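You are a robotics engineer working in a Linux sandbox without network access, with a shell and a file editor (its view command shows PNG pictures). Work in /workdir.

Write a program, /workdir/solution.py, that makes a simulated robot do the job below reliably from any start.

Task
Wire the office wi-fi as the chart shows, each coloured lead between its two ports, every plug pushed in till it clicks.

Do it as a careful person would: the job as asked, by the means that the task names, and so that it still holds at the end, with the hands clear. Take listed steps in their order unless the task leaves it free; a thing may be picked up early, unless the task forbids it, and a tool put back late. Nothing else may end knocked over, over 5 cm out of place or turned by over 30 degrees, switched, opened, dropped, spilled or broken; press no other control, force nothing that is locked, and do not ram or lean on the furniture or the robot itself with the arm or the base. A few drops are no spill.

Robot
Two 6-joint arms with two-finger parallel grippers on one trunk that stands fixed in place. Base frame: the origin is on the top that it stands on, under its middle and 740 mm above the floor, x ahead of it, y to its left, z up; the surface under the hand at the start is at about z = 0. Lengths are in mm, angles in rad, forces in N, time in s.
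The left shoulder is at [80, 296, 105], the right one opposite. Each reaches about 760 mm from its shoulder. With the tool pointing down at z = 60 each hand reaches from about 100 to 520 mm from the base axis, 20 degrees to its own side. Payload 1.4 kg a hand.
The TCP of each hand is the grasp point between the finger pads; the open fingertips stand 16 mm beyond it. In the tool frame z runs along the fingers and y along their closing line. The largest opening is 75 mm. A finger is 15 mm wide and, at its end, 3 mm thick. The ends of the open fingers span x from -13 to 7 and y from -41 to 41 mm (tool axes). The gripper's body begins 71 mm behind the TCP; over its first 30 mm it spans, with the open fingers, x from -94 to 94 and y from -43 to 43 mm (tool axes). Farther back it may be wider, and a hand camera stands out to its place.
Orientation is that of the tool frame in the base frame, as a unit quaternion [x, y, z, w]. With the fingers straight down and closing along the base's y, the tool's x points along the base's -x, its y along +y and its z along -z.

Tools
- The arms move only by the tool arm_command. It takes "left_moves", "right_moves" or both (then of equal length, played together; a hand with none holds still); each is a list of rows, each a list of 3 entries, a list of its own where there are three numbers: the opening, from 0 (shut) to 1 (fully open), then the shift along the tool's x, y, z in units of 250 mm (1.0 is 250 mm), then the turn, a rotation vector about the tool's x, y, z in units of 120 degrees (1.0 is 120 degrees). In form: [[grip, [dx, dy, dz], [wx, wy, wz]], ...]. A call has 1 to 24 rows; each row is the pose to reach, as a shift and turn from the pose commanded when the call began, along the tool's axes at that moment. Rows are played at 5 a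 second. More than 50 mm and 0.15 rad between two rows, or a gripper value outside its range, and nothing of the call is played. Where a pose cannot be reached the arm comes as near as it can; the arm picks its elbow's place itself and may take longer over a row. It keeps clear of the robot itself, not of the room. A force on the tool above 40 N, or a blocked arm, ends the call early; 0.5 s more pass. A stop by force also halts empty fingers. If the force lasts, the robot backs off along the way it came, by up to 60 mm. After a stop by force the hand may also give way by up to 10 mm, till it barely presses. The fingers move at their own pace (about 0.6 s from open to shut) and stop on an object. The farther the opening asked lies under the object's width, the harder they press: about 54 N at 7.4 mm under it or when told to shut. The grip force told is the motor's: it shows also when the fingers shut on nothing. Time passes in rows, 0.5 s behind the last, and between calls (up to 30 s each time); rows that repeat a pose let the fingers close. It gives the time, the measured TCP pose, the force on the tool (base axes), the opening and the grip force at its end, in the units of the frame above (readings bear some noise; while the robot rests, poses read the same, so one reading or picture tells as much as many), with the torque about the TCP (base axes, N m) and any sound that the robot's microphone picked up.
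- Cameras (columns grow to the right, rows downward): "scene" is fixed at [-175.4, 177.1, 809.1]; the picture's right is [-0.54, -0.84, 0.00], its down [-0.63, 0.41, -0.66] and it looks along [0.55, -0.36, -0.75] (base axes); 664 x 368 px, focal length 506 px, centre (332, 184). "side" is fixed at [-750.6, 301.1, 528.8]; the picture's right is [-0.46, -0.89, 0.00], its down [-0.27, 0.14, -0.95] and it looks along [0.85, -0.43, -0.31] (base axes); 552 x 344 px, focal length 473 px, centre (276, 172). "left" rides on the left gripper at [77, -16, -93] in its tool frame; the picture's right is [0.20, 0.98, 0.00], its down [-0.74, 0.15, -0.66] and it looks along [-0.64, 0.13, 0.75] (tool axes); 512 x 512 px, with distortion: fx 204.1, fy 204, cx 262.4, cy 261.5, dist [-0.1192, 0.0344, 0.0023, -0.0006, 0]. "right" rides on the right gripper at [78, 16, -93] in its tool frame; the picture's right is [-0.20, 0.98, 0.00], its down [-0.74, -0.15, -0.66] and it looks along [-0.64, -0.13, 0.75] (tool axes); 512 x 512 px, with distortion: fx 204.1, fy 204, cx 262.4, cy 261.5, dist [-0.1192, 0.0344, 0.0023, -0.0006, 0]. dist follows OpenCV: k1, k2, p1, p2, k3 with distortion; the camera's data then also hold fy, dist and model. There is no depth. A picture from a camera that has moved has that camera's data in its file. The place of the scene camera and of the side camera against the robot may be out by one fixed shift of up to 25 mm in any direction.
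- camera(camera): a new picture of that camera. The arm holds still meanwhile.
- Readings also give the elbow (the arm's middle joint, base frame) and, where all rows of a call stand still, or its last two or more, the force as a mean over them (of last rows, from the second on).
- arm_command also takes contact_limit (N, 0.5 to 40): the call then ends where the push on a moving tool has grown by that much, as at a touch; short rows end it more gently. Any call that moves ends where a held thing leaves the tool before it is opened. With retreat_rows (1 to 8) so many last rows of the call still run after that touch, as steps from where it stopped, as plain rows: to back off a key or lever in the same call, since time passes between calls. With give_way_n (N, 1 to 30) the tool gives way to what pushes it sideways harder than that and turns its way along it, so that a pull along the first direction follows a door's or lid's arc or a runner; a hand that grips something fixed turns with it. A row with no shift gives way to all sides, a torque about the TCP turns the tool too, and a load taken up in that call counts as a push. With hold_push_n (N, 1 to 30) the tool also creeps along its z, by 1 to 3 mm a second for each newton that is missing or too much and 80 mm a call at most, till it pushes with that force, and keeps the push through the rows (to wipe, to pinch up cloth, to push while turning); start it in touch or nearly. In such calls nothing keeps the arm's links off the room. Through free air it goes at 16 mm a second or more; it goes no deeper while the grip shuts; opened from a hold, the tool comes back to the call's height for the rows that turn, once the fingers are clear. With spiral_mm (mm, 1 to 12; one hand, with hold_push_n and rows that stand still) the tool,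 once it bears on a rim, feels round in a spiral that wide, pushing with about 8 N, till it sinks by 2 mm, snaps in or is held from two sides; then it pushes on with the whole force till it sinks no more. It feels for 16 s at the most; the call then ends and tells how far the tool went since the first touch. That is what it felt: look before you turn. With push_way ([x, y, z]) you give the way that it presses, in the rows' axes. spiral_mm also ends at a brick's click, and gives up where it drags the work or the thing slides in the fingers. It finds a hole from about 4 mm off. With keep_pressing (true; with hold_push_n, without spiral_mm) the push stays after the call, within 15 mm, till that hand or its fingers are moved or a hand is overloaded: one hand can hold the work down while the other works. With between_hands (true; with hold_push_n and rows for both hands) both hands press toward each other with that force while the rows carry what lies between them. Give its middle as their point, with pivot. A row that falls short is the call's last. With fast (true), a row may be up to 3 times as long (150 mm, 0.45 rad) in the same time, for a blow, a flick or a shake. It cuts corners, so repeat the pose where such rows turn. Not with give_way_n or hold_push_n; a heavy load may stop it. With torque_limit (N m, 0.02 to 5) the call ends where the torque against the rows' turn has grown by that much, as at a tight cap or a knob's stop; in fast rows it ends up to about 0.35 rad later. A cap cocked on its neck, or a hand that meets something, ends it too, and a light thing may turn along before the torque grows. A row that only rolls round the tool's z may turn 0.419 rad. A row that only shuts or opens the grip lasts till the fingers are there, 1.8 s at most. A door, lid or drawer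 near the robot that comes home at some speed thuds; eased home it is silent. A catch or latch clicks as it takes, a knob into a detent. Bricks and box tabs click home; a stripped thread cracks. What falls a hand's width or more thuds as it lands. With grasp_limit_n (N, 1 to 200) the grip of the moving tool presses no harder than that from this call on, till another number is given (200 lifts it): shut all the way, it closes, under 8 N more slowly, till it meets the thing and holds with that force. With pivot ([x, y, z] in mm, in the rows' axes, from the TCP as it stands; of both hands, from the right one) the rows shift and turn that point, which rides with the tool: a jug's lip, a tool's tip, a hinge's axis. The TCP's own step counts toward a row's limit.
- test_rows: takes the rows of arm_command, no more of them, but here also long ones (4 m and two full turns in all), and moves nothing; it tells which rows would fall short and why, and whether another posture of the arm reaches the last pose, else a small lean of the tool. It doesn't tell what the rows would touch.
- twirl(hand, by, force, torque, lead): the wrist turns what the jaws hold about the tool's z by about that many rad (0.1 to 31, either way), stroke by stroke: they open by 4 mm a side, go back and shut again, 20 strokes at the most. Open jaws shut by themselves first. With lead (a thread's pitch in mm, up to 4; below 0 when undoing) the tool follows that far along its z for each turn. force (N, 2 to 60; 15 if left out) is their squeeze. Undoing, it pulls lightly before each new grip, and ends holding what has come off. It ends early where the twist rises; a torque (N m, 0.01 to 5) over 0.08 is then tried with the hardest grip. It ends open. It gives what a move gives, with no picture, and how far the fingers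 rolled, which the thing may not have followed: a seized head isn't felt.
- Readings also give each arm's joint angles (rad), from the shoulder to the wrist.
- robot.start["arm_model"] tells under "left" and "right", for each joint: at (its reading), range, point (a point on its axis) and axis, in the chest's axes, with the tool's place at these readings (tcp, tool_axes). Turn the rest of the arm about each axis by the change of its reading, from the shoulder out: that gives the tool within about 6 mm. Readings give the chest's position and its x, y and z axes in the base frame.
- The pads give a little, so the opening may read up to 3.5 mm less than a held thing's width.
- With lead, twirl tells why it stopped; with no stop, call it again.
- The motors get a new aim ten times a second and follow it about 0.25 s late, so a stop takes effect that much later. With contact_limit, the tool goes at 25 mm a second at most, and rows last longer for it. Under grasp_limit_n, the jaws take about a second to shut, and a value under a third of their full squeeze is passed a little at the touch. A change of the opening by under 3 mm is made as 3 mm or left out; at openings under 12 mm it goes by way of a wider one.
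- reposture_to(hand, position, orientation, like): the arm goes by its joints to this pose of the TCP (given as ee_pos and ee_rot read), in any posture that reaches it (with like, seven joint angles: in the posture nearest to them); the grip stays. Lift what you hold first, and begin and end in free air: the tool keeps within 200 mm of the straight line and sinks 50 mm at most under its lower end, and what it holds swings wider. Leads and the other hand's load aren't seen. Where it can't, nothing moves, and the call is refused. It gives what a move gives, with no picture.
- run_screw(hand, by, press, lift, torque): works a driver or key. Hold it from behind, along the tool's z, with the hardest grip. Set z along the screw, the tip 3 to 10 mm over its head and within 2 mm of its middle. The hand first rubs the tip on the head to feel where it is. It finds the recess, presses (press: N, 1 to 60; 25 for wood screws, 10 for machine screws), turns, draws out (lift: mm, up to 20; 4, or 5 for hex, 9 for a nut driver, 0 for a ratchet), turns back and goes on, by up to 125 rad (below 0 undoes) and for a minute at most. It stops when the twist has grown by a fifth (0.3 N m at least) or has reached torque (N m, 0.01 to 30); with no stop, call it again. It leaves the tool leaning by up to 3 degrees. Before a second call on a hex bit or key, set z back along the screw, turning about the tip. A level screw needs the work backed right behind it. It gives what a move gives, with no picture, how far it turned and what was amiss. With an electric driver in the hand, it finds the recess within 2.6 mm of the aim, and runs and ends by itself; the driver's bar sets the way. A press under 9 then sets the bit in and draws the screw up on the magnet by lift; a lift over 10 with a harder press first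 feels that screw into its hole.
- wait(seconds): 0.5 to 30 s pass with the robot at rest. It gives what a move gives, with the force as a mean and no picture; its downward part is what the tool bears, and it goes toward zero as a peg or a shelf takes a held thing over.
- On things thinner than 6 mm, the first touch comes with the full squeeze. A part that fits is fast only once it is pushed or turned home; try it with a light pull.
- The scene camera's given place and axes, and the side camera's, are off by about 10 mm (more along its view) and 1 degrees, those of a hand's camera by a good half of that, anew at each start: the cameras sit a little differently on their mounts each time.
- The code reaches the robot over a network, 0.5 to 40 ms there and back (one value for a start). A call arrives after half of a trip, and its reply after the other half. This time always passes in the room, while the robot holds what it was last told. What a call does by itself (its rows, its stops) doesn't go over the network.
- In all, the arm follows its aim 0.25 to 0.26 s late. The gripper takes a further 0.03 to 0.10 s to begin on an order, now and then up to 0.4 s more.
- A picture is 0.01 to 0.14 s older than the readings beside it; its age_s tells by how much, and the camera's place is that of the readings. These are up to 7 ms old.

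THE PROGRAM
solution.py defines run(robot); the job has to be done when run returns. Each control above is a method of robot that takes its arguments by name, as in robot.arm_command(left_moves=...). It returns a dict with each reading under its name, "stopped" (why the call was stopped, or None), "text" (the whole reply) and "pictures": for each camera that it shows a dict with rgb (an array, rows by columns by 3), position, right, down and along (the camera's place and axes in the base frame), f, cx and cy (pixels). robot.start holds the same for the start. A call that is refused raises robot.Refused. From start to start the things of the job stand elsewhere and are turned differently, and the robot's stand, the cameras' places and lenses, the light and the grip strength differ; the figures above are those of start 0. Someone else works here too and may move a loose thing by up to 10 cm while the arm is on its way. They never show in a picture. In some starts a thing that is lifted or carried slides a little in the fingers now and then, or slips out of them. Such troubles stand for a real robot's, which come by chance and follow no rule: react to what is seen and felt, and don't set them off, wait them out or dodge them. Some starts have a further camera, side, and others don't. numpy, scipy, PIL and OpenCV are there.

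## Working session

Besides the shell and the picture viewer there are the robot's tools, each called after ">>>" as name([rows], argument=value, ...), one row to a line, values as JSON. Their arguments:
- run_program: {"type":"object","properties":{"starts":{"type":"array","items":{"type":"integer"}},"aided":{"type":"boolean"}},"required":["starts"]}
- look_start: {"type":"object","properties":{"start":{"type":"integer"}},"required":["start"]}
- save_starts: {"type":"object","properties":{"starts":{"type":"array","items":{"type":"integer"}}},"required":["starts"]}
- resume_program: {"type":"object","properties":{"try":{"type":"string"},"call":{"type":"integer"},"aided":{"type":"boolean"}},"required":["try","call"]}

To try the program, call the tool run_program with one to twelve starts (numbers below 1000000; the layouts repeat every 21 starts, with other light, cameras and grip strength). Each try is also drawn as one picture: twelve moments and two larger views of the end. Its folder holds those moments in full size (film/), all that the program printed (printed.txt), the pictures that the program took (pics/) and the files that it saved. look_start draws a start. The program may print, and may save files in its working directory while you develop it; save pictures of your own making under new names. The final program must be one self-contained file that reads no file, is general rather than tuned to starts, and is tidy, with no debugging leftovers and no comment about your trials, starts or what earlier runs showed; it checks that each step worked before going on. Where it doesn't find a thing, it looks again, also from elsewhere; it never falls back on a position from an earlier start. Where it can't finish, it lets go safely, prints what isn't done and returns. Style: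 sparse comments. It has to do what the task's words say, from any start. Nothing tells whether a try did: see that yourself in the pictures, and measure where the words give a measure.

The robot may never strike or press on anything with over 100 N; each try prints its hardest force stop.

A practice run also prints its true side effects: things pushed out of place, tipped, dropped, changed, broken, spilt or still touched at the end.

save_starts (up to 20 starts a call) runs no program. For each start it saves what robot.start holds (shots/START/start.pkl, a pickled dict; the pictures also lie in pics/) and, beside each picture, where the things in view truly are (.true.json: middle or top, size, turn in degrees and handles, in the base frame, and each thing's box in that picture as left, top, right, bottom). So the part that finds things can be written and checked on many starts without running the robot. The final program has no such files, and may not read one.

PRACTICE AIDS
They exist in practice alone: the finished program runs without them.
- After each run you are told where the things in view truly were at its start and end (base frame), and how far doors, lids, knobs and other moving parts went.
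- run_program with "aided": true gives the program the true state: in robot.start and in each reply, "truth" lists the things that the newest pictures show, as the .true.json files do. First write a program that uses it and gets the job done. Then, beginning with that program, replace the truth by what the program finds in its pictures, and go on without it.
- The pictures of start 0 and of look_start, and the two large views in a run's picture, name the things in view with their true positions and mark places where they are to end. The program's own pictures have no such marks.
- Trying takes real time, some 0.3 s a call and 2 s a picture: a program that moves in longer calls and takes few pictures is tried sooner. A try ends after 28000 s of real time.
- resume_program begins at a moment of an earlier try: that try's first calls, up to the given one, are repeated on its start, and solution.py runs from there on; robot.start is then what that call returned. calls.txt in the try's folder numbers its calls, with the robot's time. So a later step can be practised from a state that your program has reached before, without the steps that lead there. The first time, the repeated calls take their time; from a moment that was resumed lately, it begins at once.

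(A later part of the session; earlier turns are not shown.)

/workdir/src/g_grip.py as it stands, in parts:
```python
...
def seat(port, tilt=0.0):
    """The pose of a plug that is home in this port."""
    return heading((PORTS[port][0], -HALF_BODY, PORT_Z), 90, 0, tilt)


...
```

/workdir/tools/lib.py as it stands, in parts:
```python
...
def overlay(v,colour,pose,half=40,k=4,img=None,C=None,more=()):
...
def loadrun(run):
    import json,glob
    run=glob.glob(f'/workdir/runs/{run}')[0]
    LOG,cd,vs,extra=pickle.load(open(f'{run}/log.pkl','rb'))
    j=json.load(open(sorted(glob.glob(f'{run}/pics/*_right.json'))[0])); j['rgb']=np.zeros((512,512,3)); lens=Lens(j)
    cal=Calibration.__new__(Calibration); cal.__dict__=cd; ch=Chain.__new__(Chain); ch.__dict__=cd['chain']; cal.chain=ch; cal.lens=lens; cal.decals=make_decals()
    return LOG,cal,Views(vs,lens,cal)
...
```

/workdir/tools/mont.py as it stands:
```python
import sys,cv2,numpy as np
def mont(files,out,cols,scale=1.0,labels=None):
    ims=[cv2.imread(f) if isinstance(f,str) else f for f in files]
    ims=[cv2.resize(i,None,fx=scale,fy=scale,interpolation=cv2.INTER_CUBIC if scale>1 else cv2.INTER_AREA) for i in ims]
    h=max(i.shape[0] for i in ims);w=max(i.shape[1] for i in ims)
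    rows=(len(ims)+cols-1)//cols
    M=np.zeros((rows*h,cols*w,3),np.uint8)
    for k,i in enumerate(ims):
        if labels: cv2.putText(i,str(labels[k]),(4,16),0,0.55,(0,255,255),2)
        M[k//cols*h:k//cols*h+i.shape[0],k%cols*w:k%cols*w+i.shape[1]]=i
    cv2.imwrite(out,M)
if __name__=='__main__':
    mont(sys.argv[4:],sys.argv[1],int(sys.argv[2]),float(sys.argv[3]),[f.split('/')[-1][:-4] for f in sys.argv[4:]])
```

```bash
cd /workdir; cat src/f_arm.py src/g_grip.py src/z_dev.py
```

```text
# ---------------------------------------------------------------- the arm

FULL_OPENING, VIEWING_OPENING = 75.0, 60.0
FULL_SQUEEZE, LIGHT_SQUEEZE = 200, 2


def pose_of(v):
    """The tool's pose for (x, y, z, yaw, lean, tilt); tilt rolls it about the level line that it leans along."""
    return heading(v[:3], v[3], 0, v[5]) @ heading((0, 0, 0), 0, 180.0 - v[4])


def numbers_of(T):
    closing = T[:3, 1]
    lean = np.degrees(np.arctan2(-T[2, 0], -T[2, 2]))
    return np.r_[T[:3, 3], np.degrees(np.arctan2(-closing[0], closing[1])), lean, np.degrees(np.arcsin(closing[2]))]


class Setback(Exception):
    """A step that didn't work out."""


class Arm:
    """Plays paths on the right arm, and keeps track of its command and of the play in its joints."""

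    def __init__(self, robot):
        self.robot, self.chain, self.lens = robot, Chain(robot.start), Lens(robot.start['pictures']['right'])
        self.slack, self.opening = np.zeros(6), FULL_OPENING
        self.clicked = self.popped = False
        self.read(robot.start)
        self.aim = self.pose

    def read(self, reply):
        self.pose = frame(Rotation.from_quat(reply['right_ee_rot']).as_matrix(), reply['right_ee_pos'])
        self.joints, self.width = list(reply['right_joint angles']), reply['right_width']
        self.q = np.array(self.joints)[self.chain.used]
        sounds = str(reply.get('heard', ''))
        self.clicked |= 'snap' in sounds or 'click' in sounds
        self.popped |= 'pop' in sounds

    def play(self, path, opening=None, since=0, **settings):
        """Moves through poses as the arm reads them, with the new opening from that row on; true if it got to the end."""
        openings = [self.opening if opening is None or k < since else opening for k in range(len(path))]
        for begin in range(0, len(path), 24):
            part = path[begin:begin + 24]
            steps = [log6(inv(self.aim) @ T) for T in part]
            rows = [[width / FULL_OPENING, (d[:3] / 250).tolist(), (d[3:] / np.radians(120)).tolist()]
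                    for width, d in zip(openings[begin:], steps)]
            try:
                reply = self.robot.arm_command(right_moves=rows, **settings)
            except self.robot.Refused as refusal:
                raise Setback(f'a move was refused: {refusal}') from refusal
            before = self.q
            self.read(reply)
            arrived = not reply['stopped'] and 'out of reach' not in reply['text']
            earlier = self.chain.ik(part[-3], self.q) if arrived and len(part) > 3 else None
            for q in [self.q] if earlier is None else [earlier, self.q]:
                self.slack = np.clip(self.slack + (q - before) / (2 * PLAY + 0.001), -1, 1)
                before = q
            self.aim, self.opening = part[-1], openings[begin + len(part) - 1 if arrived else begin]
            if not arrived:
                self.regain()
                return False
        return True

    def regain(self):
        """At first and after a stop the command isn't known exactly; this sets it to where the arm stands."""
        self.aim = self.pose
        try:
            self.read(self.robot.reposture_to(hand='right', position=self.aim[:3, 3].tolist(), like=self.joints,
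                                              orientation=Rotation.from_matrix(self.aim[:3, :3]).as_quat().tolist()))
        except self.robot.Refused as refusal:
            note('REFUSED', refusal)  #D
            pass

    def rows(self, poses, step=40.0):
        """A path through these poses in steps that the arm takes."""
        path = [self.aim]
        for T in poses:
            start, d = path[-1], log6(inv(path[-1]) @ T)
            n = int(np.ceil(max(norm(d[:3]) / step, norm(d[3:]) / 0.14, 1e-3)))
            path += [start @ se3(d * k / n) for k in range(1, n + 1)]
        return path[1:]

    def joint_line(self, a, b, step):
        marks = [self.chain.fk(a + (b - a) * u) for u in np.linspace(0, 1, 6)]
        steps = [log6(inv(A) @ B) for A, B in zip(marks, marks[1:])]
        n = int(np.ceil(5 * max(max(norm(d[:3]) / step, norm(d[3:]) / 0.135) for d in steps) - 0.01))
        return [a + (b - a) * k / n for k in range(1, n + 1)]

    def aimed_joints(self):
        q = self.chain.ik(self.aim, self.q)
        return self.q if q is None else q

    def picture(self):
        return View(self.lens, self.robot.camera(camera='right')['pictures']['right'], self.q, self.slack, self.width)


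# Where the arm looks for the row of boxes: x, y, z, yaw and lean in the base frame.
SURVEY = [(445, -346, 150, 45, 35), (325, -311, 160, 20, 15), (304, -191, 130, 70, 35), (212, -184, 160, 45, 10), (184, -71, 140, 40, 35)]


def survey(arm):
    """Looks along the desk until the row of boxes is found; the calibration, or None."""
    def go(v):
        T = tool_pose(v[:3], *v[3:])
        q = arm.chain.ik(T, arm.chain.seed(T))
        if q is not None:
            arm.play(arm.rows(map(arm.chain.fk, arm.joint_line(arm.aimed_joints(), q, 40)), 48))

    go((330, -300, 170, 10, 20))
    arm.regain()
    for change in ((0, 0, 0, 0, 0), (-25, -25, 0, 10, 5), (10, 10, 25, -12, 0)):
        views, mounts = [], []
        for v in SURVEY:
            go(np.add(v, change))
            views.append(arm.picture())
            mounts.append(inv(arm.pose) @ views[-1].read)
        nominal = mounts[0] @ se3(np.mean([log6(inv(mounts[0]) @ M) for M in mounts], 0))
        calibration = Calibration(arm.chain, arm.lens, nominal)
        if calibration.acquire(views):
            return calibration
        go((270, -240, 190, 40, 15))
    return None


# ---------------------------------------------------------------- moving over the desk

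# Balls (x, y, z, radius) round the gripper's body, the wrist and the camera, in the tool frame.
HAND_BALLS = np.array([(x, y, -86, 17) for x in (-78, -42, -6) for y in (-28, 0, 28)]
                      + [(-44, 0, -125, 40), (-44, 0, -170, 40), (25, 10, -112, 18), (55, 14, -112, 18), (77, 16, -93, 19)], float)
FINGER_POINTS = np.array([(x, y, 16.5 - up) for up in np.arange(0, 79, 6.0) for thick in [min(3.2 + 0.323 * up, 25)]
                          for x, y in [(x, thick) for x in np.linspace(-7 - 0.93 * up, 6 + up / 40, 2 + int(up / 7))]
                          + [(-7 - 0.93 * up, y) for y in np.arange(0, thick, 7)]])
# Upright cylinders (x, y, radius, top) in the base frame: the mast's foot and the arm's own.
POSTS = np.array([(0, 0, 50, 42), (0, 0, 40, 70), (0, 0, 27, 100), (-10, 0, 24, 140), (-30, 0, 28, 200), (60, -300, 64, 160)], float)
ANTENNAS, CHART_STAND = (140, 40, 0, 260, 100, 165), (-330, 110, 0, 330, 400, 340)
JOINT_GIVE = 1 / np.array([80, 80, 80, 10, 10, 10])
CENTRED = np.zeros(6)


class Hand:
    """Moves the hand in the desk frame, clear of what stands there."""

    def __init__(self, arm, calibration):
        self.arm, self.chain, self.calibration = arm, arm.chain, calibration
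        self.blocks = [(x - half, 0, 0, x + half, depth, BOX_HEIGHT) for x, half, depth in BOXES] + [ANTENNAS, CHART_STAND]
        self.load, self.residue = np.zeros((0, 3)), np.zeros(3)

    @property
    def pose(self):
        return shift(*self.residue) @ self.calibration.correction(self.arm.q, self.arm.slack) @ self.arm.pose

    @property
    def base(self):
        return se3(self.calibration.theta) @ self.calibration.base

    def azimuth(self, p):
        d = np.asarray(p)[..., :2] - apply(self.base, self.chain.points[0])[:2]
        return np.degrees(np.arctan2(d[..., 1], d[..., 0]))

    def place(self, q):
        return shift(*self.residue) @ self.calibration.correction(q, CENTRED) @ self.chain.fk(q)

    def solve(self, T, margin=0.05):
        """The joint angles that bring the tool to T, or None."""
        q = self.chain.seed(inv(self.base) @ T)
        for allowance in (0.15, 0.0):
            q = self.chain.ik(self.chain.fk(q) @ inv(self.place(q)) @ T, q)
            if q is None or self.chain.margin(q) < margin - allowance:
                return None
        return q

    def needed(self, T):
        q = self.solve(T, -0.02)
        if q is None:
            raise Setback('a pose is out of reach')
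        return q

    def post_clearance(self, T):
        P = apply(inv(self.base) @ T, HAND_BALLS[:, :3])[:, None]
        out = np.stack([norm(P[..., :2] - POSTS[:, :2], axis=2) - POSTS[:, 2], P[..., 2] - POSTS[:, 3]])
        own = norm(apply(inv(self.base), T[:3, 3])[:2] - POSTS[-1, :2]) - 2 * POSTS[-1, 2]
        return min(own, (norm(np.maximum(out, 0), axis=0) + np.minimum(out.max(0), 0) - HAND_BALLS[:, 3:]).min())

    def clearance(self, T, opening):
        fingers = np.vstack([FINGER_POINTS * [1, side, 1] + [0, side * opening / 2, 0] for side in (-1, 1)] + [self.load])
        P = apply(T, np.vstack([HAND_BALLS[:, :3], fingers]))
        radius, blocks = np.r_[HAND_BALLS[:, 3], np.zeros(len(fingers))], np.array(self.blocks, float)
        out = np.maximum(blocks[:, :3] - P[:, None], P[:, None] - blocks[:, 3:])
        gaps = (norm(np.maximum(out, 0), axis=2) + np.minimum(out.max(2), 0)).min(1) - radius
        return min(gaps.min(), (P[:, 2] - radius)[radius > 0].min(), self.post_clearance(T))

    def fits(self, T, opening, room, margin=0.05):
        return self.clearance(T, opening) >= room and self.solve(T, margin) is not None

    def raised(self, q, height):
        T = self.place(q)
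        if T[2, 3] > height - 2:
            return q
        up = self.solve(shift(0, 0, height - T[2, 3]) @ T, min(0.02, self.chain.margin(q) - 0.01))
        if up is not None:
            return up
        M, points, axes = self.chain.links(q)
        return q + np.eye(6)[1] * (height - T[2, 3]) / np.cross(axes[1], M[:3, 3] - points[1])[2]

    def routes(self, start, goal, floor, step):
        middle = (self.place(start)[:3, 3] + self.place(goal)[:3, 3]) / 2
        for height in floor + np.array([0, 25, 55, 95]):
            a, b = self.raised(start, height), self.raised(goal, height)
            via = self.solve(tool_pose((np.clip(middle[0], -170, 170), -100, height + 5), 80, 25))
            for knots in [[a, b]] + [[a, via, b]] * (via is not None):
                across = [q for u, v in zip(knots, knots[1:]) for q in self.arm.joint_line(u, v, step)]
                if all(self.place(q)[2, 3] > floor - 12 for q in across):
                    yield self.arm.joint_line(start, a, 20) + across + self.arm.joint_line(b, goal, 20)

    def travel(self, T, opening=None, floor=70):
        """Goes to T, at least `floor` high on the way; the fingers close at its start or open at its end."""
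        start, goal = self.arm.aimed_joints(), self.needed(T)
        width = self.arm.width if opening is None else min(opening, self.arm.width)

        def room(q):
            return self.clearance(self.place(q), width)

        if room(goal) < 0:
            raise Setback('no room for the hand')
        wanted, step, tried = min(12, room(start), room(goal)) - 2, 25 if self.arm.opening == 0 else 40, []
        for path in self.routes(start, goal, floor, step):
            tried.append((min(map(room, path), default=wanted) - wanted, path))
            if tried[-1][0] >= 0:
                break
        spare, path = max(tried, key=first, default=(-99, None))
        note('  travel', numbers_of(T), 'routes', len(tried), 'wanted', round(wanted, 1), 'spare', round(spare, 1))  #D
        if spare < -6:
            raise Setback('no free way')
        self.residue = np.zeros(3)
        path = self.arm.rows(map(self.chain.fk, path or [goal]), 48)
        if opening is not None and opening > width + 2:
            arrived = self.arm.play(path + path[-1:], opening, len(path) - 1)
        else:
            arrived = self.arm.play(path, opening)
        if not arrived:
            raise Setback('the arm was stopped on its way')
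        if norm(self.arm.pose[:3, 3] - self.arm.aim[:3, 3]) > 7:  #D
            note('  OFF', log6(inv(self.arm.aim) @ self.arm.pose))  #D

    def move(self, *poses, step=12.0, opening=None):
        """Goes through the poses in straight lines."""
        if not self.arm.play(self.arm.rows([self.chain.fk(self.needed(T)) for T in poses], step), opening):
            raise Setback('the arm was stopped')

    def reach(self, T, *before):
        """Goes to T and makes up for what the joints' friction holds back; how far off it stays."""
        self.move(*before, T, step=8)
        extra = np.zeros(3)
        for _ in range(2):
            miss = self.pose[:3, 3] - T[:3, 3]
            if not 1.3 < norm(miss) < 7:
                break
            extra = np.clip(extra - miss, -4, 4)
            self.move(shift(*extra) @ T)
        return norm(self.pose[:3, 3] - T[:3, 3])

    def grip(self, opening, squeeze=FULL_SQUEEZE):
        self.arm.play([self.arm.aim] * 2, opening, grasp_limit_n=squeeze)

    def pushing(self, T, point, force):
        """The command that keeps the tool at T while it pushes with this force at that point."""
        q = self.needed(T)
        M, points, axes = self.chain.links(q)
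        back = M @ inv(T)
        torque = np.cross(axes, apply(back, point) - points) @ (back[:3, :3] @ force) / 1000
        theta = self.calibration.theta
        return self.chain.fk(q + torque * (JOINT_GIVE + theta[SAG]) + theta[SLACK] * np.tanh(torque / 0.2))

    def look(self, bodies):
        view = self.arm.picture()
        self.calibration.add(view, bodies)
        self.residue = self.residue + 0.8 * (view.tool[:3, 3] - self.pose[:3, 3])
        return view


# ---------------------------------------------------------------- choosing grips and places

TIP_HEIGHT = 1.7
HOVER = shift(0, 0, 32)
PORT_LEANS, LEAST_LEAN = (33, 38, 29), 21
# A laid plug lines up with so much of its cord, but for a share of the twist that it was given.
LEG, KEPT_TWIST = 160.0, 0.35


def seat(port, tilt=0.0):
    """The pose of a plug that is home in this port."""
    return heading((PORTS[port][0], -HALF_BODY, PORT_Z), 90, 0, tilt)


class Grip:
    """A way to take a lying plug, `station` along it or its cord; with a direct one it goes straight to its port."""

    def __init__(self, station=-2, lean=0, turn=0, tilt=0, opening=24, aside=0, direct=False, place=None):
        self.station, self.lean, self.turn, self.tilt, self.opening, self.aside, self.direct = station, lean, turn, tilt, opening, aside, direct
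        self.on_cord = place is not None
        self.place = place if self.on_cord else shift(station, 0, 0)
        self.bearing = station, lean, turn, tilt

    @property
    def pose(self):
        """The tool in the plug's frame, with its lowest fingertip just over the desk."""
        G, depth = pose_of((0, 0, 0, self.turn, self.lean, self.tilt)), 2.6 if self.on_cord else LYING_Z - TIP_HEIGHT
        tips = apply(G, np.vstack([finger(side, self.opening)[4:6] for side in (-1, 1)]))
        return self.place @ shift(-tips[:, 0].mean(), self.aside - tips[:, 1].mean(), -tips[:, 2].min() - depth) @ G

    def at(self, P):
        T = P @ self.pose
        tips = apply(T, np.vstack([finger(side, self.opening)[4:6] for side in (-1, 1)]))
        return shift(0, 0, max((not self.on_cord) * (TIP_HEIGHT - 0.5) - tips[:, 2].min(), 0)) @ T

    def rolled(self, tilt):
        return Grip(self.station, self.lean, self.turn, tilt, 22 + abs(self.turn) / 2.2, 0, self.direct)

    def held(self, P, T):
        """The tool in the frame of a plug that lay at P, once the pads have turned it square and drawn it to their middle."""
        A = P @ self.place
        y = T[:3, 1] * np.sign(T[:3, 1] @ A[:3, 1])
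        z = np.cross(A[:3, 0], y) / norm(np.cross(A[:3, 0], y))
        point = np.r_[A[:2, 3], max(A[2, 3], (not self.on_cord) * (LYING_Z + 4.5 * abs(y[2])))]
        return self.place @ inv(frame(np.c_[np.cross(y, z), y, z], point + y * (y @ (T[:3, 3] - point)))) @ T

    def footprint(self):
        """Points of the desk, in the plug's frame, that the fingers come down on or sweep over."""
        x, y = np.meshgrid(np.arange(-9, 9.1, 1.5), np.arange(-self.opening / 2 - 4, self.opening / 2 + 4.1, 1.0))
        points = apply(heading((0, self.aside, 0), self.turn), np.c_[x.ravel(), y.ravel(), 0 * x.ravel()])
        return apply(self.place, points[np.abs(points[:, 1]) > (5.5 if self.on_cord else 3)])


def plan_seat(hand, port, G):
    """The room left to the hand, and the plug's seat; a round plug is rolled to keep the hand off the mast."""
    options = []
    for tilt in (0, 15, 25, 35, 45) if PORTS[port][4] else (0,):
        S = seat(port, tilt)
        poses = [S @ shift(-back, 0, up) @ G for back, up in ((0, 0), (32, 0), (8, 30))]
        if all(hand.solve(T, 0.03) is not None for T in poses):
            options.append((min(10, *map(hand.post_clearance, poses)), S))
    return max(options, key=first, default=(-np.inf, None))


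def port_leans(hand, port):
    """The leans of a grip with which the hand gets to this port."""
    rooms = [plan_seat(hand, port, Grip(lean=lean).pose)[0] for lean in PORT_LEANS]
    return [lean for lean, room in zip(PORT_LEANS, rooms) if room >= max(rooms) - 3]


def grip_options(leans, cord):
    """Grips with their cost: the square one on the body first, then those that only serve to lay the plug elsewhere."""
    jaws = [(28, 0, 0.0), (22, 0, 0.04), (22, 2, 0.08), (22, -2, 0.08), (18.5, 0, 0.12)]
    options = [(cost + abs(turn) / 80 + 0.02 * k + abs(tilt) / 40, Grip(-2, lean, turn, tilt, opening + abs(turn) / 2.2, aside, True))
               for k, lean in enumerate(leans) for turn in range(-24, 25, 8) for tilt in (0, -10, 10) for opening, aside, cost in jaws]
    stations = [(0, 0.4, jaws, None), (19, 0.55, jaws, None), (-20, 0.6, jaws + [(15, 0, 0.15)], None)]
    stations += [(station, 0.62 - station / 400, [(22, 0, 0.0), (14, 0, 0.06)], place) for station, place in cord.items()]
    for station, effort, openings, place in stations:
        for turn, lean in ((180, -15), (180, 0), (180, 20), (0, 0), (0, -15), (0, 20), (0, 35)):
            options += [(effort + cost + abs(lean) / 800 + abs(tilt) / 60, Grip(station, lean, turn, tilt, opening, aside, place=place))
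                        for tilt in (0, -10, 10, -20, 20) for opening, aside, cost in openings
                        if opening * abs(tilt) < (400 if place is None else 150)]
    return options


def choose_grip(hand, surround, P, options, penalty):
    """The cheapest grip that is in reach, with its cost; what lies where the fingers go adds to that."""
    P, steep, crowding, costs, reachable = lying(P), abs(P[2, 0]) > 0.2, {}, [], {}
    for cost, grip in options:
        key = grip.station, grip.turn % 180, grip.opening, grip.aside
        if key not in crowding:
            crowding[key] = surround.crowding(apply(P, grip.footprint()))
        costs.append((cost + crowding[key] + 0.7 * (steep and grip.direct) + penalty(grip), grip))
    for cost, grip in sorted(costs, key=first):
        T = P @ grip.pose
        if reachable.get(grip.bearing, True) and min(hand.clearance(T, grip.opening), hand.clearance(HOVER @ T, grip.opening)) > 3:
            reachable[grip.bearing] = hand.solve(T) is not None and hand.solve(HOVER @ T, 0.03) is not None
            if reachable[grip.bearing]:
                return cost, grip
    return np.inf, None


def choose_spot(hand, surround, P, G, lean, extra):
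    """A free place to lay a held plug so that a direct grip reaches it once its cord has sprung back."""
    x, y, taken = surround.x, surround.y, np.nan_to_num(surround.map, nan=0.1)
    local = apply(inv(lying(P)), np.dstack([x, y, 0 * x]))
    taken[(local[..., 0] > -90) & (local[..., 0] < 30) & (np.abs(local[..., 1]) < 10)] = 0
    taken[(y > -32) | (y < -300) | (np.abs(x - 30) > 330)] = 1
    taken = cv2.GaussianBlur(taken, (0, 0), 9 / surround.RES)

    def covered(middles, yaws):
        ahead = np.c_[np.cos(np.radians(yaws)), np.sin(np.radians(yaws))]
        return sum(w * surround.at(taken, middles + ahead * d) for d, w in ((26, 0.7), (12, 1), (0, 1.5), (-15, 1))), ahead

    dx, dy, twist = (a.ravel() for a in np.meshgrid(np.arange(-150, 151, 15), np.arange(-150, 151, 15), np.arange(-75, 76, 15)))
    spots = P[:2, 3] + np.c_[dx, dy]
    leg = spots - apply(lying(P), (-LEG, 0, 0))[:2]
    along, stretch, azimuth = np.degrees(np.arctan2(leg[:, 1], leg[:, 0])), norm(leg, axis=1) - LEG, hand.azimuth(spots)
    laid, rests = along + twist, along + KEPT_TWIST * twist
    crowding, ahead = covered(spots, laid)
    ends = spots + 0.4 * np.c_[ahead[:, 1], -ahead[:, 0]] * (laid - rests)[:, None]
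    swing = wrap(rests - azimuth)
    costs = (crowding + 2 * covered(ends, rests)[0] + np.hypot(dx, dy) / 400 + np.maximum(-stretch, 0) / 80
             + np.abs(twist) / 400 + np.maximum(np.abs(swing) - 85, 0) / 30 + extra(spots))
    costs[np.abs(wrap(laid - azimuth + numbers_of(G)[3])) > 150] = np.inf
    direct = Grip(lean=lean).pose
    for k in np.argsort(costs)[:600]:
        Q = heading((*spots[k], LYING_Z), laid[k])
        later = heading((*ends[k], LYING_Z), azimuth[k] + np.clip(swing[k], -90, 90)) @ direct
        if (np.isfinite(costs[k]) and hand.fits(Q @ G, 26, 8) and hand.fits(HOVER @ Q @ G, 26, 8, 0.03)
                and hand.fits(later, 28, 8) and hand.fits(HOVER @ later, 28, 8)):
            note('  spot', spots[k], 'yaw', round(laid[k]), 'swing', round(swing[k]), 'rests', round(rests[k]), 'cost', round(costs[k], 2))  #D
            return Q
    return None


def viewpoints(hand, spot, earlier=None):
    """Poses from which the camera looks down on a spot, best first; if there is an earlier view, from another side."""
    azimuth, options = hand.azimuth(spot), []
    for yaw, lean, z in product(azimuth + np.arange(-90, 91, 15), (0, 10, 20, 32), (75, 95, 120)):
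        T = tool_pose((0, 0, z), yaw, lean)
        eye, axes = apply(T, hand.calibration.mount[:3, 3]), heading((0, 0, 0), yaw)[:3, :3]
        for ahead, aside in product((lean + 8, lean + 22), (-15, 15)):
            ray = axes @ [np.tan(np.radians(ahead)), np.tan(np.radians(aside)), -1]
            place = np.r_[spot - eye[2] * ray[:2], eye[2]]
            cost = eye[2] * norm(ray) / 110 + abs(ahead - 20) / 80 + abs(wrap(yaw - 90)) / 200 + abs(wrap(yaw - azimuth)) / 250
            cost += np.clip(place[1] + 15, 0, 40) / 20
            if earlier is None:
                cost += (lean + 22 - ahead) / 40
            else:
                other = np.r_[spot, 0] - earlier.C[:3, 3]
                parallax = ray / norm(ray) - other / norm(other)
                cost += 2 * max(0.45 - abs(parallax[0]), 0) + 3 * max(0.45 - norm(parallax), 0) + norm(place - earlier.C[:3, 3]) / 600
            options.append((cost, shift(*(place - eye)) @ T))
    return (T for _, T in sorted(options, key=first) if hand.fits(T, VIEWING_OPENING, 12))
import pickle, time, os
np.set_printoptions(suppress=True, precision=2, linewidth=250)
LOG, KEPT, NOTES = [], [], open('notes.txt', 'w')
def note(*a):
    print(f'[{len(LOG)}]', *a, file=NOTES, flush=True)
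def keep(view, job):
    d = {k: v for k, v in vars(view).items() if k not in ('lens', 'grey', 'maps', 'hand', 'hidden', 'rgb')}
    d['png'] = cv2.imencode('.png', view.rgb.astype(np.uint8))[1]; d['call'] = len(LOG)
    if job:
        d['hidden'] = np.packbits(view.hidden); d['held'] = job.held and (job.held.colour, job.held.G); d['mount'] = job.hand.calibration.mount; d['seated'] = dict(job.seated)
        d['base'] = job.hand.base; d['truth'] = LOG[-1][2].get('truth')
        note('    view', len(KEPT), 'marks', len(view.points), 'tool', numbers_of(view.tool), 'res', job.hand.residue)
    KEPT.append(d)
def save(job):
    cal = job.hand.calibration
    pickle.dump((LOG, cal.__dict__ | {'views': None, 'chain': cal.chain.__dict__, 'lens': None, 'decals': None}, KEPT, None), open('log.pkl', 'wb'))
    note('cpu', time.process_time())
class Spy:
    def __init__(s, robot):
        s.robot, s.start, s.Refused = robot, robot.start, robot.Refused
    def __getattr__(s, name):
        def call(**kw):
            r = getattr(s.robot, name)(**kw)
            LOG.append((name, kw, {k: r[k] for k in r if k != 'pictures'}))
            if name != 'camera':
                extra = [l[:150] for l in r['text'].split('\n') if l and not l.startswith(('left_', 'right_', 'chest', 'clock', 'right joints', 'left joints', 'stops so far'))]
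                note('       ', name[:3], len(kw.get('right_moves', [])), 't', r.get('clock'), 'w', r.get('right_width'), *extra)
            return r
        return call
def guarded(job):
    try:
        job.work()
        job.attempt(job.park)
    except Exception:
        import traceback
        note('CRASH', traceback.format_exc())
        raise
    finally:
        save(job)
```

```bash
cd /workdir; cat src/c_row.py; cat tools/lib.py tools/fin.py tools/vw.py tools/ed.py; ls runs | tail -20
```

```text
# ---------------------------------------------------------------- the row of boxes

PORT_Z = 38.0
# name: (x, label, height of its letters, light letters, round)
PORTS = {
    'power unit 12 V OUT': (-320, '12 V OUT', 7.1, True, True),
    'fibre modem LAN': (-200, 'LAN', 11.7, False, False),
    'router 12 V IN': (-81, '12 V IN', 8.95, True, True),
    'router WAN': (-27, 'WAN', 11.7, True, False),
    'router LAN 1': (27, 'LAN 1', 10.4, True, False),
    'router LAN 2': (81, 'LAN 2', 10.3, True, False),
    'access point LAN': (200, 'LAN', 11.7, False, False),
    'print server LAN': (330, 'LAN', 11.7, False, False),
}
CHART = {
    'yellow': ('fibre modem LAN', 'router WAN'),
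    'red': ('power unit 12 V OUT', 'router 12 V IN'),
    'blue': ('access point LAN', 'router LAN 1'),
    'green': ('print server LAN', 'router LAN 2'),
}
# middle, half width, depth
BOXES = [(-320, 35, 85), (-200, 55, 85), (0, 115, 105), (200, 55, 85), (330, 45, 75)]
BOX_HEIGHT = 72.0


def arc(x, y, rx, ry, a0, a1):
    return [(x + rx * np.cos(a), y + ry * np.sin(a)) for a in np.radians(np.linspace(a0, a1, 14))]


# Bold capitals 688 high: advance, and strokes as (thickness, path).
GLYPHS = {
    ' ': (278, []),
    'L': (611, [(144, [(139, -99), (139, 787)]), (111, [(139, 55), (530, 55)])]),
    'A': (722, [(138, [(60, -99), (361, 740), (662, -99)]), (108, [(200, 230), (520, 230)])]),
    'N': (722, [(128, [(131, -99), (131, 787)]), (128, [(591, -99), (591, 787)]), (140, [(150, 688), (570, 0)])]),
    'W': (944, [(140, [(50, 787), (265, 0), (473, 688), (680, 0), (895, 787)])]),
    'V': (667, [(140, [(45, 787), (334, 0), (622, 787)])]),
    'I': (278, [(144, [(139, -99), (139, 787)])]),
    'O': (778, [(132, arc(389, 344, 280, 290, 0, 360))]),
    'U': (722, [(136, [(132, 787)] + arc(359, 260, 227, 205, 180, 360) + [(586, 787)])]),
    'T': (611, [(144, [(305, -99), (305, 640)]), (111, [(60, 633), (550, 633)])]),
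    'E': (667, [(144, [(139, -99), (139, 787)])] + [(111, [(139, y), (560, y)]) for y in (55, 347, 633)]),
    'R': (722, [(144, [(139, -99), (139, 787)]), (150, [(400, 290), (670, -99)]),
                (120, [(139, 630)] + arc(400, 473, 185, 157, 90, -90) + [(139, 316)])]),
    '1': (556, [(138, [(302, 50), (302, 787)]), (102, [(110, 51), (480, 51)]), (100, [(110, 575), (260, 660)])]),
    '2': (556, [(120, arc(275, 490, 165, 145, 170, -35) + [(105, 100), (100, 55), (460, 55)])]),
}
DECAL_RES = 0.25


class Decal:
    """A printed mark on a box: a picture of it in the x-y plane of its frame."""

    def __init__(self, name, pose, image):
        self.name, self.pose, self.image = name, pose, image.astype(np.float32)
        self.half = np.array(image.shape[::-1]) * DECAL_RES / 2
        self.corners = apply(pose, np.c_[np.array([[-1, -1], [1, -1], [1, 1], [-1, 1]]) * self.half, np.zeros(4)])


def lettering(text, height):
    canvas, x = np.zeros((86, 130 * len(text)), np.uint8), 0
    for letter in text:
        advance, strokes = GLYPHS[letter]
        for thickness, path in strokes:
            cv2.polylines(canvas, [np.int32(np.array(path) * 2 + [2 * x, 0])], False, 255, round(thickness / 8), shift=4)
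        x += advance
    used = np.nonzero(canvas.any(0))[0]
    k = height / 86 / DECAL_RES
    ink = cv2.resize(canvas[:, used[0]:used[-1] + 1], None, fx=k, fy=k, interpolation=cv2.INTER_AREA)
    return np.pad(ink / 255.0, 12)


def socket_mark(is_round, rimmed):
    y, x = np.abs(np.mgrid[-37:38, -45:46] * DECAL_RES)
    outside = np.hypot(x, y) - 3.1 if is_round else np.maximum(x - 6.6, y - 4.6)
    if rimmed:
        return np.clip((0.6 - np.abs(outside - 0.5)) / DECAL_RES, 0, 1)
    return np.clip(outside / DECAL_RES + 0.5, 0, 1) - 1


def make_decals():
    decals = [Decal('router', shift(0.3, 21.8, BOX_HEIGHT), lettering('ROUTER', 16))]
    for name, (x, text, height, light, is_round) in PORTS.items():
        label = heading((x - 0.1 - 0.65 * (text == 'WAN'), 0, PORT_Z + 19.0), 0, 0, 90)
        decals.append(Decal('label', label, lettering(text, height) * (1 if light else -1)))
        decals.append(Decal(name, heading((x, -0.35, PORT_Z), 0, 0, 90), socket_mark(is_round, name.startswith('router'))))
    return decals


def match_decal(lens, grey, clear, C, decal, reach):
    """Where a decal shows near its expected place: a point on it, that point's pixel and the match's quality."""
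    eye = inv(decal.pose) @ C
    corners = lens.project(decal.corners, C)
    if eye[2, 3] < 15 or not lens.inside(corners.mean(0), 4):
        return None
    edges = np.array([corners[1] - corners[0], corners[3] - corners[0]]).T / (2 * decal.half)
    if np.linalg.svd(edges)[1][1] < 0.33:
        return None
    x0, y0 = np.maximum(np.floor(corners.min(0)).astype(int), 0)
    x1, y1 = np.minimum(np.ceil(corners.max(0)).astype(int) + 1, [lens.w, lens.h])
    rays = cv2.resize(lens.rays[y0:y1, x0:x1], None, fx=3, fy=3, interpolation=cv2.INTER_LINEAR) @ eye[:3, :3].T
    spot = eye[:2, 3] + rays[..., :2] * (eye[2, 3] / np.maximum(-rays[..., 2:], 1e-3))
    uv = (spot + decal.half) / DECAL_RES - 0.5
    model = cv2.resize(cv2.GaussianBlur(sample(decal.image, uv), (0, 0), 2.0), (x1 - x0, y1 - y0), interpolation=cv2.INTER_AREA)
    spot = spot[1::3, 1::3]
    window = (np.abs(spot) < decal.half).all(-1).astype(np.float32)
    energy = np.abs(model) * window * clear[y0:y1, x0:x1]
    if energy.sum() < 0.4 * np.abs(decal.image).sum() * DECAL_RES ** 2 * abs(np.linalg.det(edges)):
        return None
    region = np.s_[y0:y1 + 2 * reach, x0:x1 + 2 * reach]
    image, valid = np.pad(grey, reach)[region], np.pad(clear, reach)[region].astype(np.float32)
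    image = (image - image.mean()) * valid

    def corr(a, b):
        return cv2.matchTemplate(a, b, cv2.TM_CCORR).astype(float)

    n = np.maximum(corr(valid, window), 1)
    si, sm = corr(image, window), corr(valid, model * window)
    spread = np.maximum(corr(image * image, window) - si * si / n, n) * np.maximum(corr(valid, model * model * window) - sm * sm / n, 1e-3)
    score = (corr(image, model * window) - si * sm / n) / np.sqrt(spread) * (n > 0.35 * window.sum())
    j, i = np.unravel_index(score.argmax(), score.shape)
    if score[j, i] < 0.6 or not (0 < i < 2 * reach and 0 < j < 2 * reach):
        return None
    s = score[j - 1:j + 2, i - 1:i + 2]
    cross = (s[2, 2] + s[0, 0] - s[0, 2] - s[2, 0]) / 4
    curve = np.array([[s[1, 0] + s[1, 2] - 2 * s[1, 1], cross], [cross, s[0, 1] + s[2, 1] - 2 * s[1, 1]]])
    fine = -np.linalg.solve(curve - 1e-4 * np.eye(2), [(s[1, 2] - s[1, 0]) / 2, (s[2, 1] - s[0, 1]) / 2])
    point = apply(decal.pose, np.r_[(spot * energy[..., None]).sum((0, 1)) / energy.sum(), 0])
    return point, lens.project(point, C) + [i - reach, j - reach] + np.clip(fine, -1, 1), score[j, i]


def find_router(lens, grey, C, decals):
    """Searches a picture for the router's front: the score and the desk frame in the frame of C."""
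    res, model = 1.25, np.zeros((144, 880), np.float32)
    for d in decals:
        if abs(d.pose[0, 3]) < 100 and d.name != 'router':
            h, w = d.image.shape
            x, y = round((d.pose[0, 3] + 110) / DECAL_RES - w / 2), round((d.pose[2, 3] - PORT_Z + 7) / DECAL_RES - h / 2)
            part = model[max(y, 0):y + h, x:x + w]
            part += d.image[max(-y, 0):][:len(part)] * (1 if d.name == 'label' else 0.5)
    model = cv2.GaussianBlur(cv2.resize(model, None, fx=DECAL_RES / res, fy=DECAL_RES / res, interpolation=cv2.INTER_AREA), (0, 0), 1.3)
    image = np.log(grey + 20)
    x, z = np.meshgrid(np.arange(-330, 330, res), np.arange(-15, 110, res))
    grain = np.random.default_rng(0).normal(0, 0.03, x.shape).astype(np.float32)
    facing = np.degrees(np.arctan2(C[1, 2], C[0, 2]))

    def attempt(distance, yaw, roll):
        plane = heading((*C[:2, 3], 0), facing - 90 + yaw) @ shift(0, distance, 0) @ heading((0, 0, 0), 0, roll)
        flat = sample(image, lens.project(apply(plane, np.dstack([x, 0 * x, z])), C))
        _, score, _, (i, j) = cv2.minMaxLoc(cv2.matchTemplate(cv2.GaussianBlur(flat, (0, 0), 0.9) + grain, model, cv2.TM_CCOEFF_NORMED))
        return score, plane @ shift(x[0, i] - res / 2 + 110, 0, z[j, 0] - res / 2 - PORT_Z + 7), (distance, yaw, roll)

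    tries = [attempt(d, yaw, roll) for d in np.geomspace(110, 380, 22) for yaw in range(-18, 25, 7) for roll in (-2, 2)]
    best = max(tries, key=lambda t: t[0])
    for step in (1.0, 1.0, 0.5, 0.5):
        for axis in np.diag([best[2][0] * 0.025, 3.0, 1.5]) * step:
            best = max([best] + [attempt(*(best[2] + axis * sign)) for sign in (-1, 1)], key=lambda t: t[0])
    return best[:2]


import sys,pickle,time,os
sys.path.insert(0,'/workdir/tools')
from mont import mont
for n in sorted(os.listdir('/workdir/src')):
    if n[1]=='_' and n[0]<'w' and n.endswith('.py'): exec(compile(open('/workdir/src/'+n).read(),n,'exec'))
np.set_printoptions(suppress=True,precision=2,linewidth=200)
U=np.array([1,1,1,57.3,57.3,57.3])
def rpose(r): return frame(Rotation.from_quat(r['right_ee_rot']).as_matrix(),r['right_ee_pos'])
def note(*a):
    if os.environ.get('V'): print(*a)
VERBOSE=False
def overlay(v,colour,pose,half=40,k=4,img=None,C=None,more=()):
    lens=v.lens; C=v.C if C is None else C
    S=SHAPES[colour]; c=lens.project(pose[:3,3],C); o=np.round(c).astype(int)-half
    im=(np.clip(v.rgb/200,0,1)**.7*255).astype(np.uint8) if img is None else np.dstack([np.uint8(img*255)]*3)
    im=np.pad(im,((200,200),(200,200),(0,0)))[max(o[1]+200,0):,max(o[0]+200,0):][:2*half,:2*half]
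    im=cv2.resize(im,None,fx=k,fy=k,interpolation=cv2.INTER_CUBIC)[...,::-1].copy()
    for pose,col in [(pose,(255,0,255))][:more is not None]+[(m,(255,255,0)) for m in more or ()]:
        for P in (S.body,S.boot,S.nose): cv2.polylines(im,[np.int32(((lens.outline(apply(pose,P),C)-o+.5)*k-.5)*16)],True,col,1,cv2.LINE_AA,4)
    return im
def bright(v): return (np.clip(v.rgb/200,0,1)**.7*255).astype(np.uint8)[...,::-1].copy()
class Views:
    def __init__(s,vs,lens,cal): s.vs,s.lens,s.cal=vs,lens,cal
    def __len__(s): return len(s.vs)
    def __getitem__(s,i):
        d=s.vs[i]; v=View.__new__(View); v.__dict__=dict(d); v.lens=s.lens; v.maps={}
        v.rgb=(cv2.imdecode(d['png'],1) if 'png' in d else d['rgb']).astype(np.float32); v.grey=v.rgb.mean(2)
        v.mount=d.get('mount',s.cal.mount); v.hand=hand_mask(s.lens,v.mount,v.width)
        v.hidden=np.unpackbits(d['hidden']).reshape(512,512) if 'hidden' in d else v.hand
        return v
def loadrun(run):
    import json,glob
    run=glob.glob(f'/workdir/runs/{run}')[0]
    LOG,cd,vs,extra=pickle.load(open(f'{run}/log.pkl','rb'))
    j=json.load(open(sorted(glob.glob(f'{run}/pics/*_right.json'))[0])); j['rgb']=np.zeros((512,512,3)); lens=Lens(j)
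    cal=Calibration.__new__(Calibration); cal.__dict__=cd; ch=Chain.__new__(Chain); ch.__dict__=cd['chain']; cal.chain=ch; cal.lens=lens; cal.decals=make_decals()
    return LOG,cal,Views(vs,lens,cal)
def fakehand(cal):
    arm=Arm.__new__(Arm); arm.chain=cal.chain; arm.q=cal.chain.zero; arm.slack=np.zeros(6); arm.pose=arm.aim=cal.chain.fk(arm.q); arm.width=arm.opening=60
    return Hand(arm,cal)
def euler(T): return Rotation.from_matrix(T[:3,:3]).as_euler('ZYX',degrees=True)
def true_plug(v,colour,P):
    """nearest true plug: desk centre, yaw, tilt, raw"""
    best=None
    for t in v.truth or []:
        if t['name']==colour+' plug':
            c=apply(v.base,t['centre']); d=norm(c[:2]-P[:2,3])
            if best is None or d<best[0]: best=(d,c,t)
    return best
from lib import *
import re,glob
# fin.py PAT : the last views of the power unit / modem and of the router per run
ims=[]
for run in sorted(glob.glob('/workdir/runs/'+sys.argv[1]), key=lambda r:int(r.split('start')[-1])):
    name=run.split('/')[-1]; LOG,cal,V=loadrun(name); v=None; got={}
    for l in open(run+'/notes.txt'):
        if m:=re.search(r'view (\d+) marks',l): v=int(m[1])
        if m:=re.search(r'INSPECT (.*) (\S+) (True|False)',l): got[m[1]]=v
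    for p in sys.argv[2].split(','):
        k=[q for q in got if q.startswith(p)]
        if not k: continue
        im=cv2.resize(bright(V[got[k[0]]])[:320],None,fx=.75,fy=.75,interpolation=cv2.INTER_AREA); cv2.putText(im,name[9:]+':'+str(got[k[0]]),(5,18),0,0.6,(255,255,255),2); ims.append(im)
while len(ims)%4: ims.append(ims[0]*0)
cv2.imwrite('/workdir/view/a.png',np.vstack([np.hstack(ims[k:k+4]) for k in range(0,len(ims),4)]))
from lib import *
# vw.py RUN i,j,k [crop]
LOG,cal,V=loadrun(sys.argv[1]); ids=[int(a) for a in sys.argv[2].split(',')]
ims=[]
for i in ids:
    im=bright(V[i])
    if len(sys.argv)>3:
        y0,y1,x0,x1,k=map(float,sys.argv[3].split(',')); im=cv2.resize(im[int(y0):int(y1),int(x0):int(x1)],None,fx=k,fy=k,interpolation=cv2.INTER_CUBIC)
    cv2.putText(im,str(i),(5,18),0,0.6,(255,255,255),2); ims.append(im)
n=min(len(ids),max(1,1560//ims[0].shape[1]))
while len(ims)%n: ims.append(ims[0]*0)
cv2.imwrite('/workdir/view/a.png',np.vstack([np.hstack(ims[k:k+n]) for k in range(0,len(ims),n)]))
def edit(path, *pairs):
    p='/workdir/src/'+path; s=open(p).read()
    for a,b in zip(pairs[::2],pairs[1::2]):
        if isinstance(a,tuple):
            i=s.index(a[0]); j=s.index(a[1],i) if a[1] else len(s); s=s[:i]+b+s[j:]
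        else:
            assert s.count(a)>=1,(path,a); s=s.replace(a,b)
    open(p,'w').write(s)
013_start0
013_start2
014_start0
014_start1
014_start3
014_start4
014_start6
014_start7
015_start23
015_start26
015_start29
015_start30
015_start31
015_start32
015_start33
015_start34
015_start35
015_start36
015_start37
015_start38
```

```bash
cd /workdir/tools; for r in 31 35; do echo == $r; grep -n -E "INSPECT|standing out|SEATED|SETBACK|  view " ../runs/015_start$r/notes.txt | grep -B3 -E "INSPECT.*(inf|None)" | cut -c1-170 | head -40; done
```

```text
== 31
463:[241]     view 75 marks 2 tool [336.81 -43.31  73.57  80.97  32.08  -0.35] res [-0.63 -0.29 -0.47]
467:[243]     view 76 marks 0 tool [377.24 -60.85  68.7    6.58  30.46  -0.77] res [ 0.31 -0.44 -0.48]
468:[243]   standing out green -1 0.91
469:[243]   INSPECT print server LAN inf True
--
545:[279]     view 93 marks 0 tool [334.17 -45.77  76.79  80.86  31.56   0.16] res [0.19 0.22 0.41]
548:[281]     view 94 marks 0 tool [381.03 -62.79  74.51   6.25  31.98   0.01] res [-0.16 -0.35 -0.01]
549:[281]   standing out green -1 0.49
550:[281]   INSPECT print server LAN inf False
--
586:[295]   INSPECT access point LAN 1 True
589:[297]     view 102 marks 0 tool [377.29 -62.33  97.08  21.03  31.28  -0.29] res [ 0.15 -0.01 -0.02]
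590:[297]   standing out green -1 0.9
591:[297]   INSPECT print server LAN inf False
--
689:[337]   INSPECT access point LAN 0 True
692:[339]     view 113 marks 0 tool [378.65 -64.52  92.7   20.67  31.06  -0.36] res [ 0.14 -0.02 -0.24]
693:[339]   standing out green -1 0.91
694:[339]   INSPECT print server LAN inf False
== 35
405:[213]   standing out blue -1 0.96
408:[215]     view 69 marks 0 tool [250.21 -57.    78.21   0.69  32.05   0.37] res [-0.23 -0.09  0.1 ]
409:[215]   standing out blue -1 0.85
410:[215]   INSPECT access point LAN inf True
--
555:[278]   INSPECT router LAN 2 -1 True
559:[280]     view 92 marks 0 tool [293.06 -36.37  99.9   31.28  12.58   0.55] res [0.1  0.09 0.08]
560:[280]   standing out blue -1 0.95
561:[280]   INSPECT access point LAN inf False
564:[282]     view 93 marks 0 tool [379.28 -56.99  73.28  65.54  31.82  -0.04] res [-0.06 -0.12  0.05]
567:[284]     view 94 marks 1 tool [382.05 -55.72  69.87   5.78  31.49   0.05] res [-0.17 -0.05 -0.08]
570:[286]     view 95 marks 1 tool [379.46 -56.01  76.42  65.42  32.29  -0.24] res [ 0.13 -0.23 -0.28]
571:[286]   INSPECT print server LAN None True
--
667:[327]   standing out blue -1 0.97
670:[329]     view 108 marks 0 tool [250.6  -56.05  79.32   0.55  32.29   0.68] res [ 0.01 -0.25 -0.08]
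671:[329]   standing out blue -1 0.86
672:[329]   INSPECT access point LAN inf True
```

```bash
cd /workdir/tools; cat > t1.py <<'E'
from lib import *
ims=[]
for run,ids,col,port in (('015_start31',(75,76,94,102),'green','print server LAN'),('015_start35',(68,69,92,108),'blue','access point LAN')):
    LOG,cal,V=loadrun(run)
    for i in ids:
        v=V[i]; im=overlay(v,col,seat(port),half=95,k=2); cv2.putText(im,str(i),(5,18),0,0.6,(255,255,255),2); ims.append(im)
cv2.imwrite('/workdir/view/a.png',np.vstack([np.hstack(ims[:4]),np.hstack(ims[4:])]))
E
python3 t1.py
```

```text
(no output)
```

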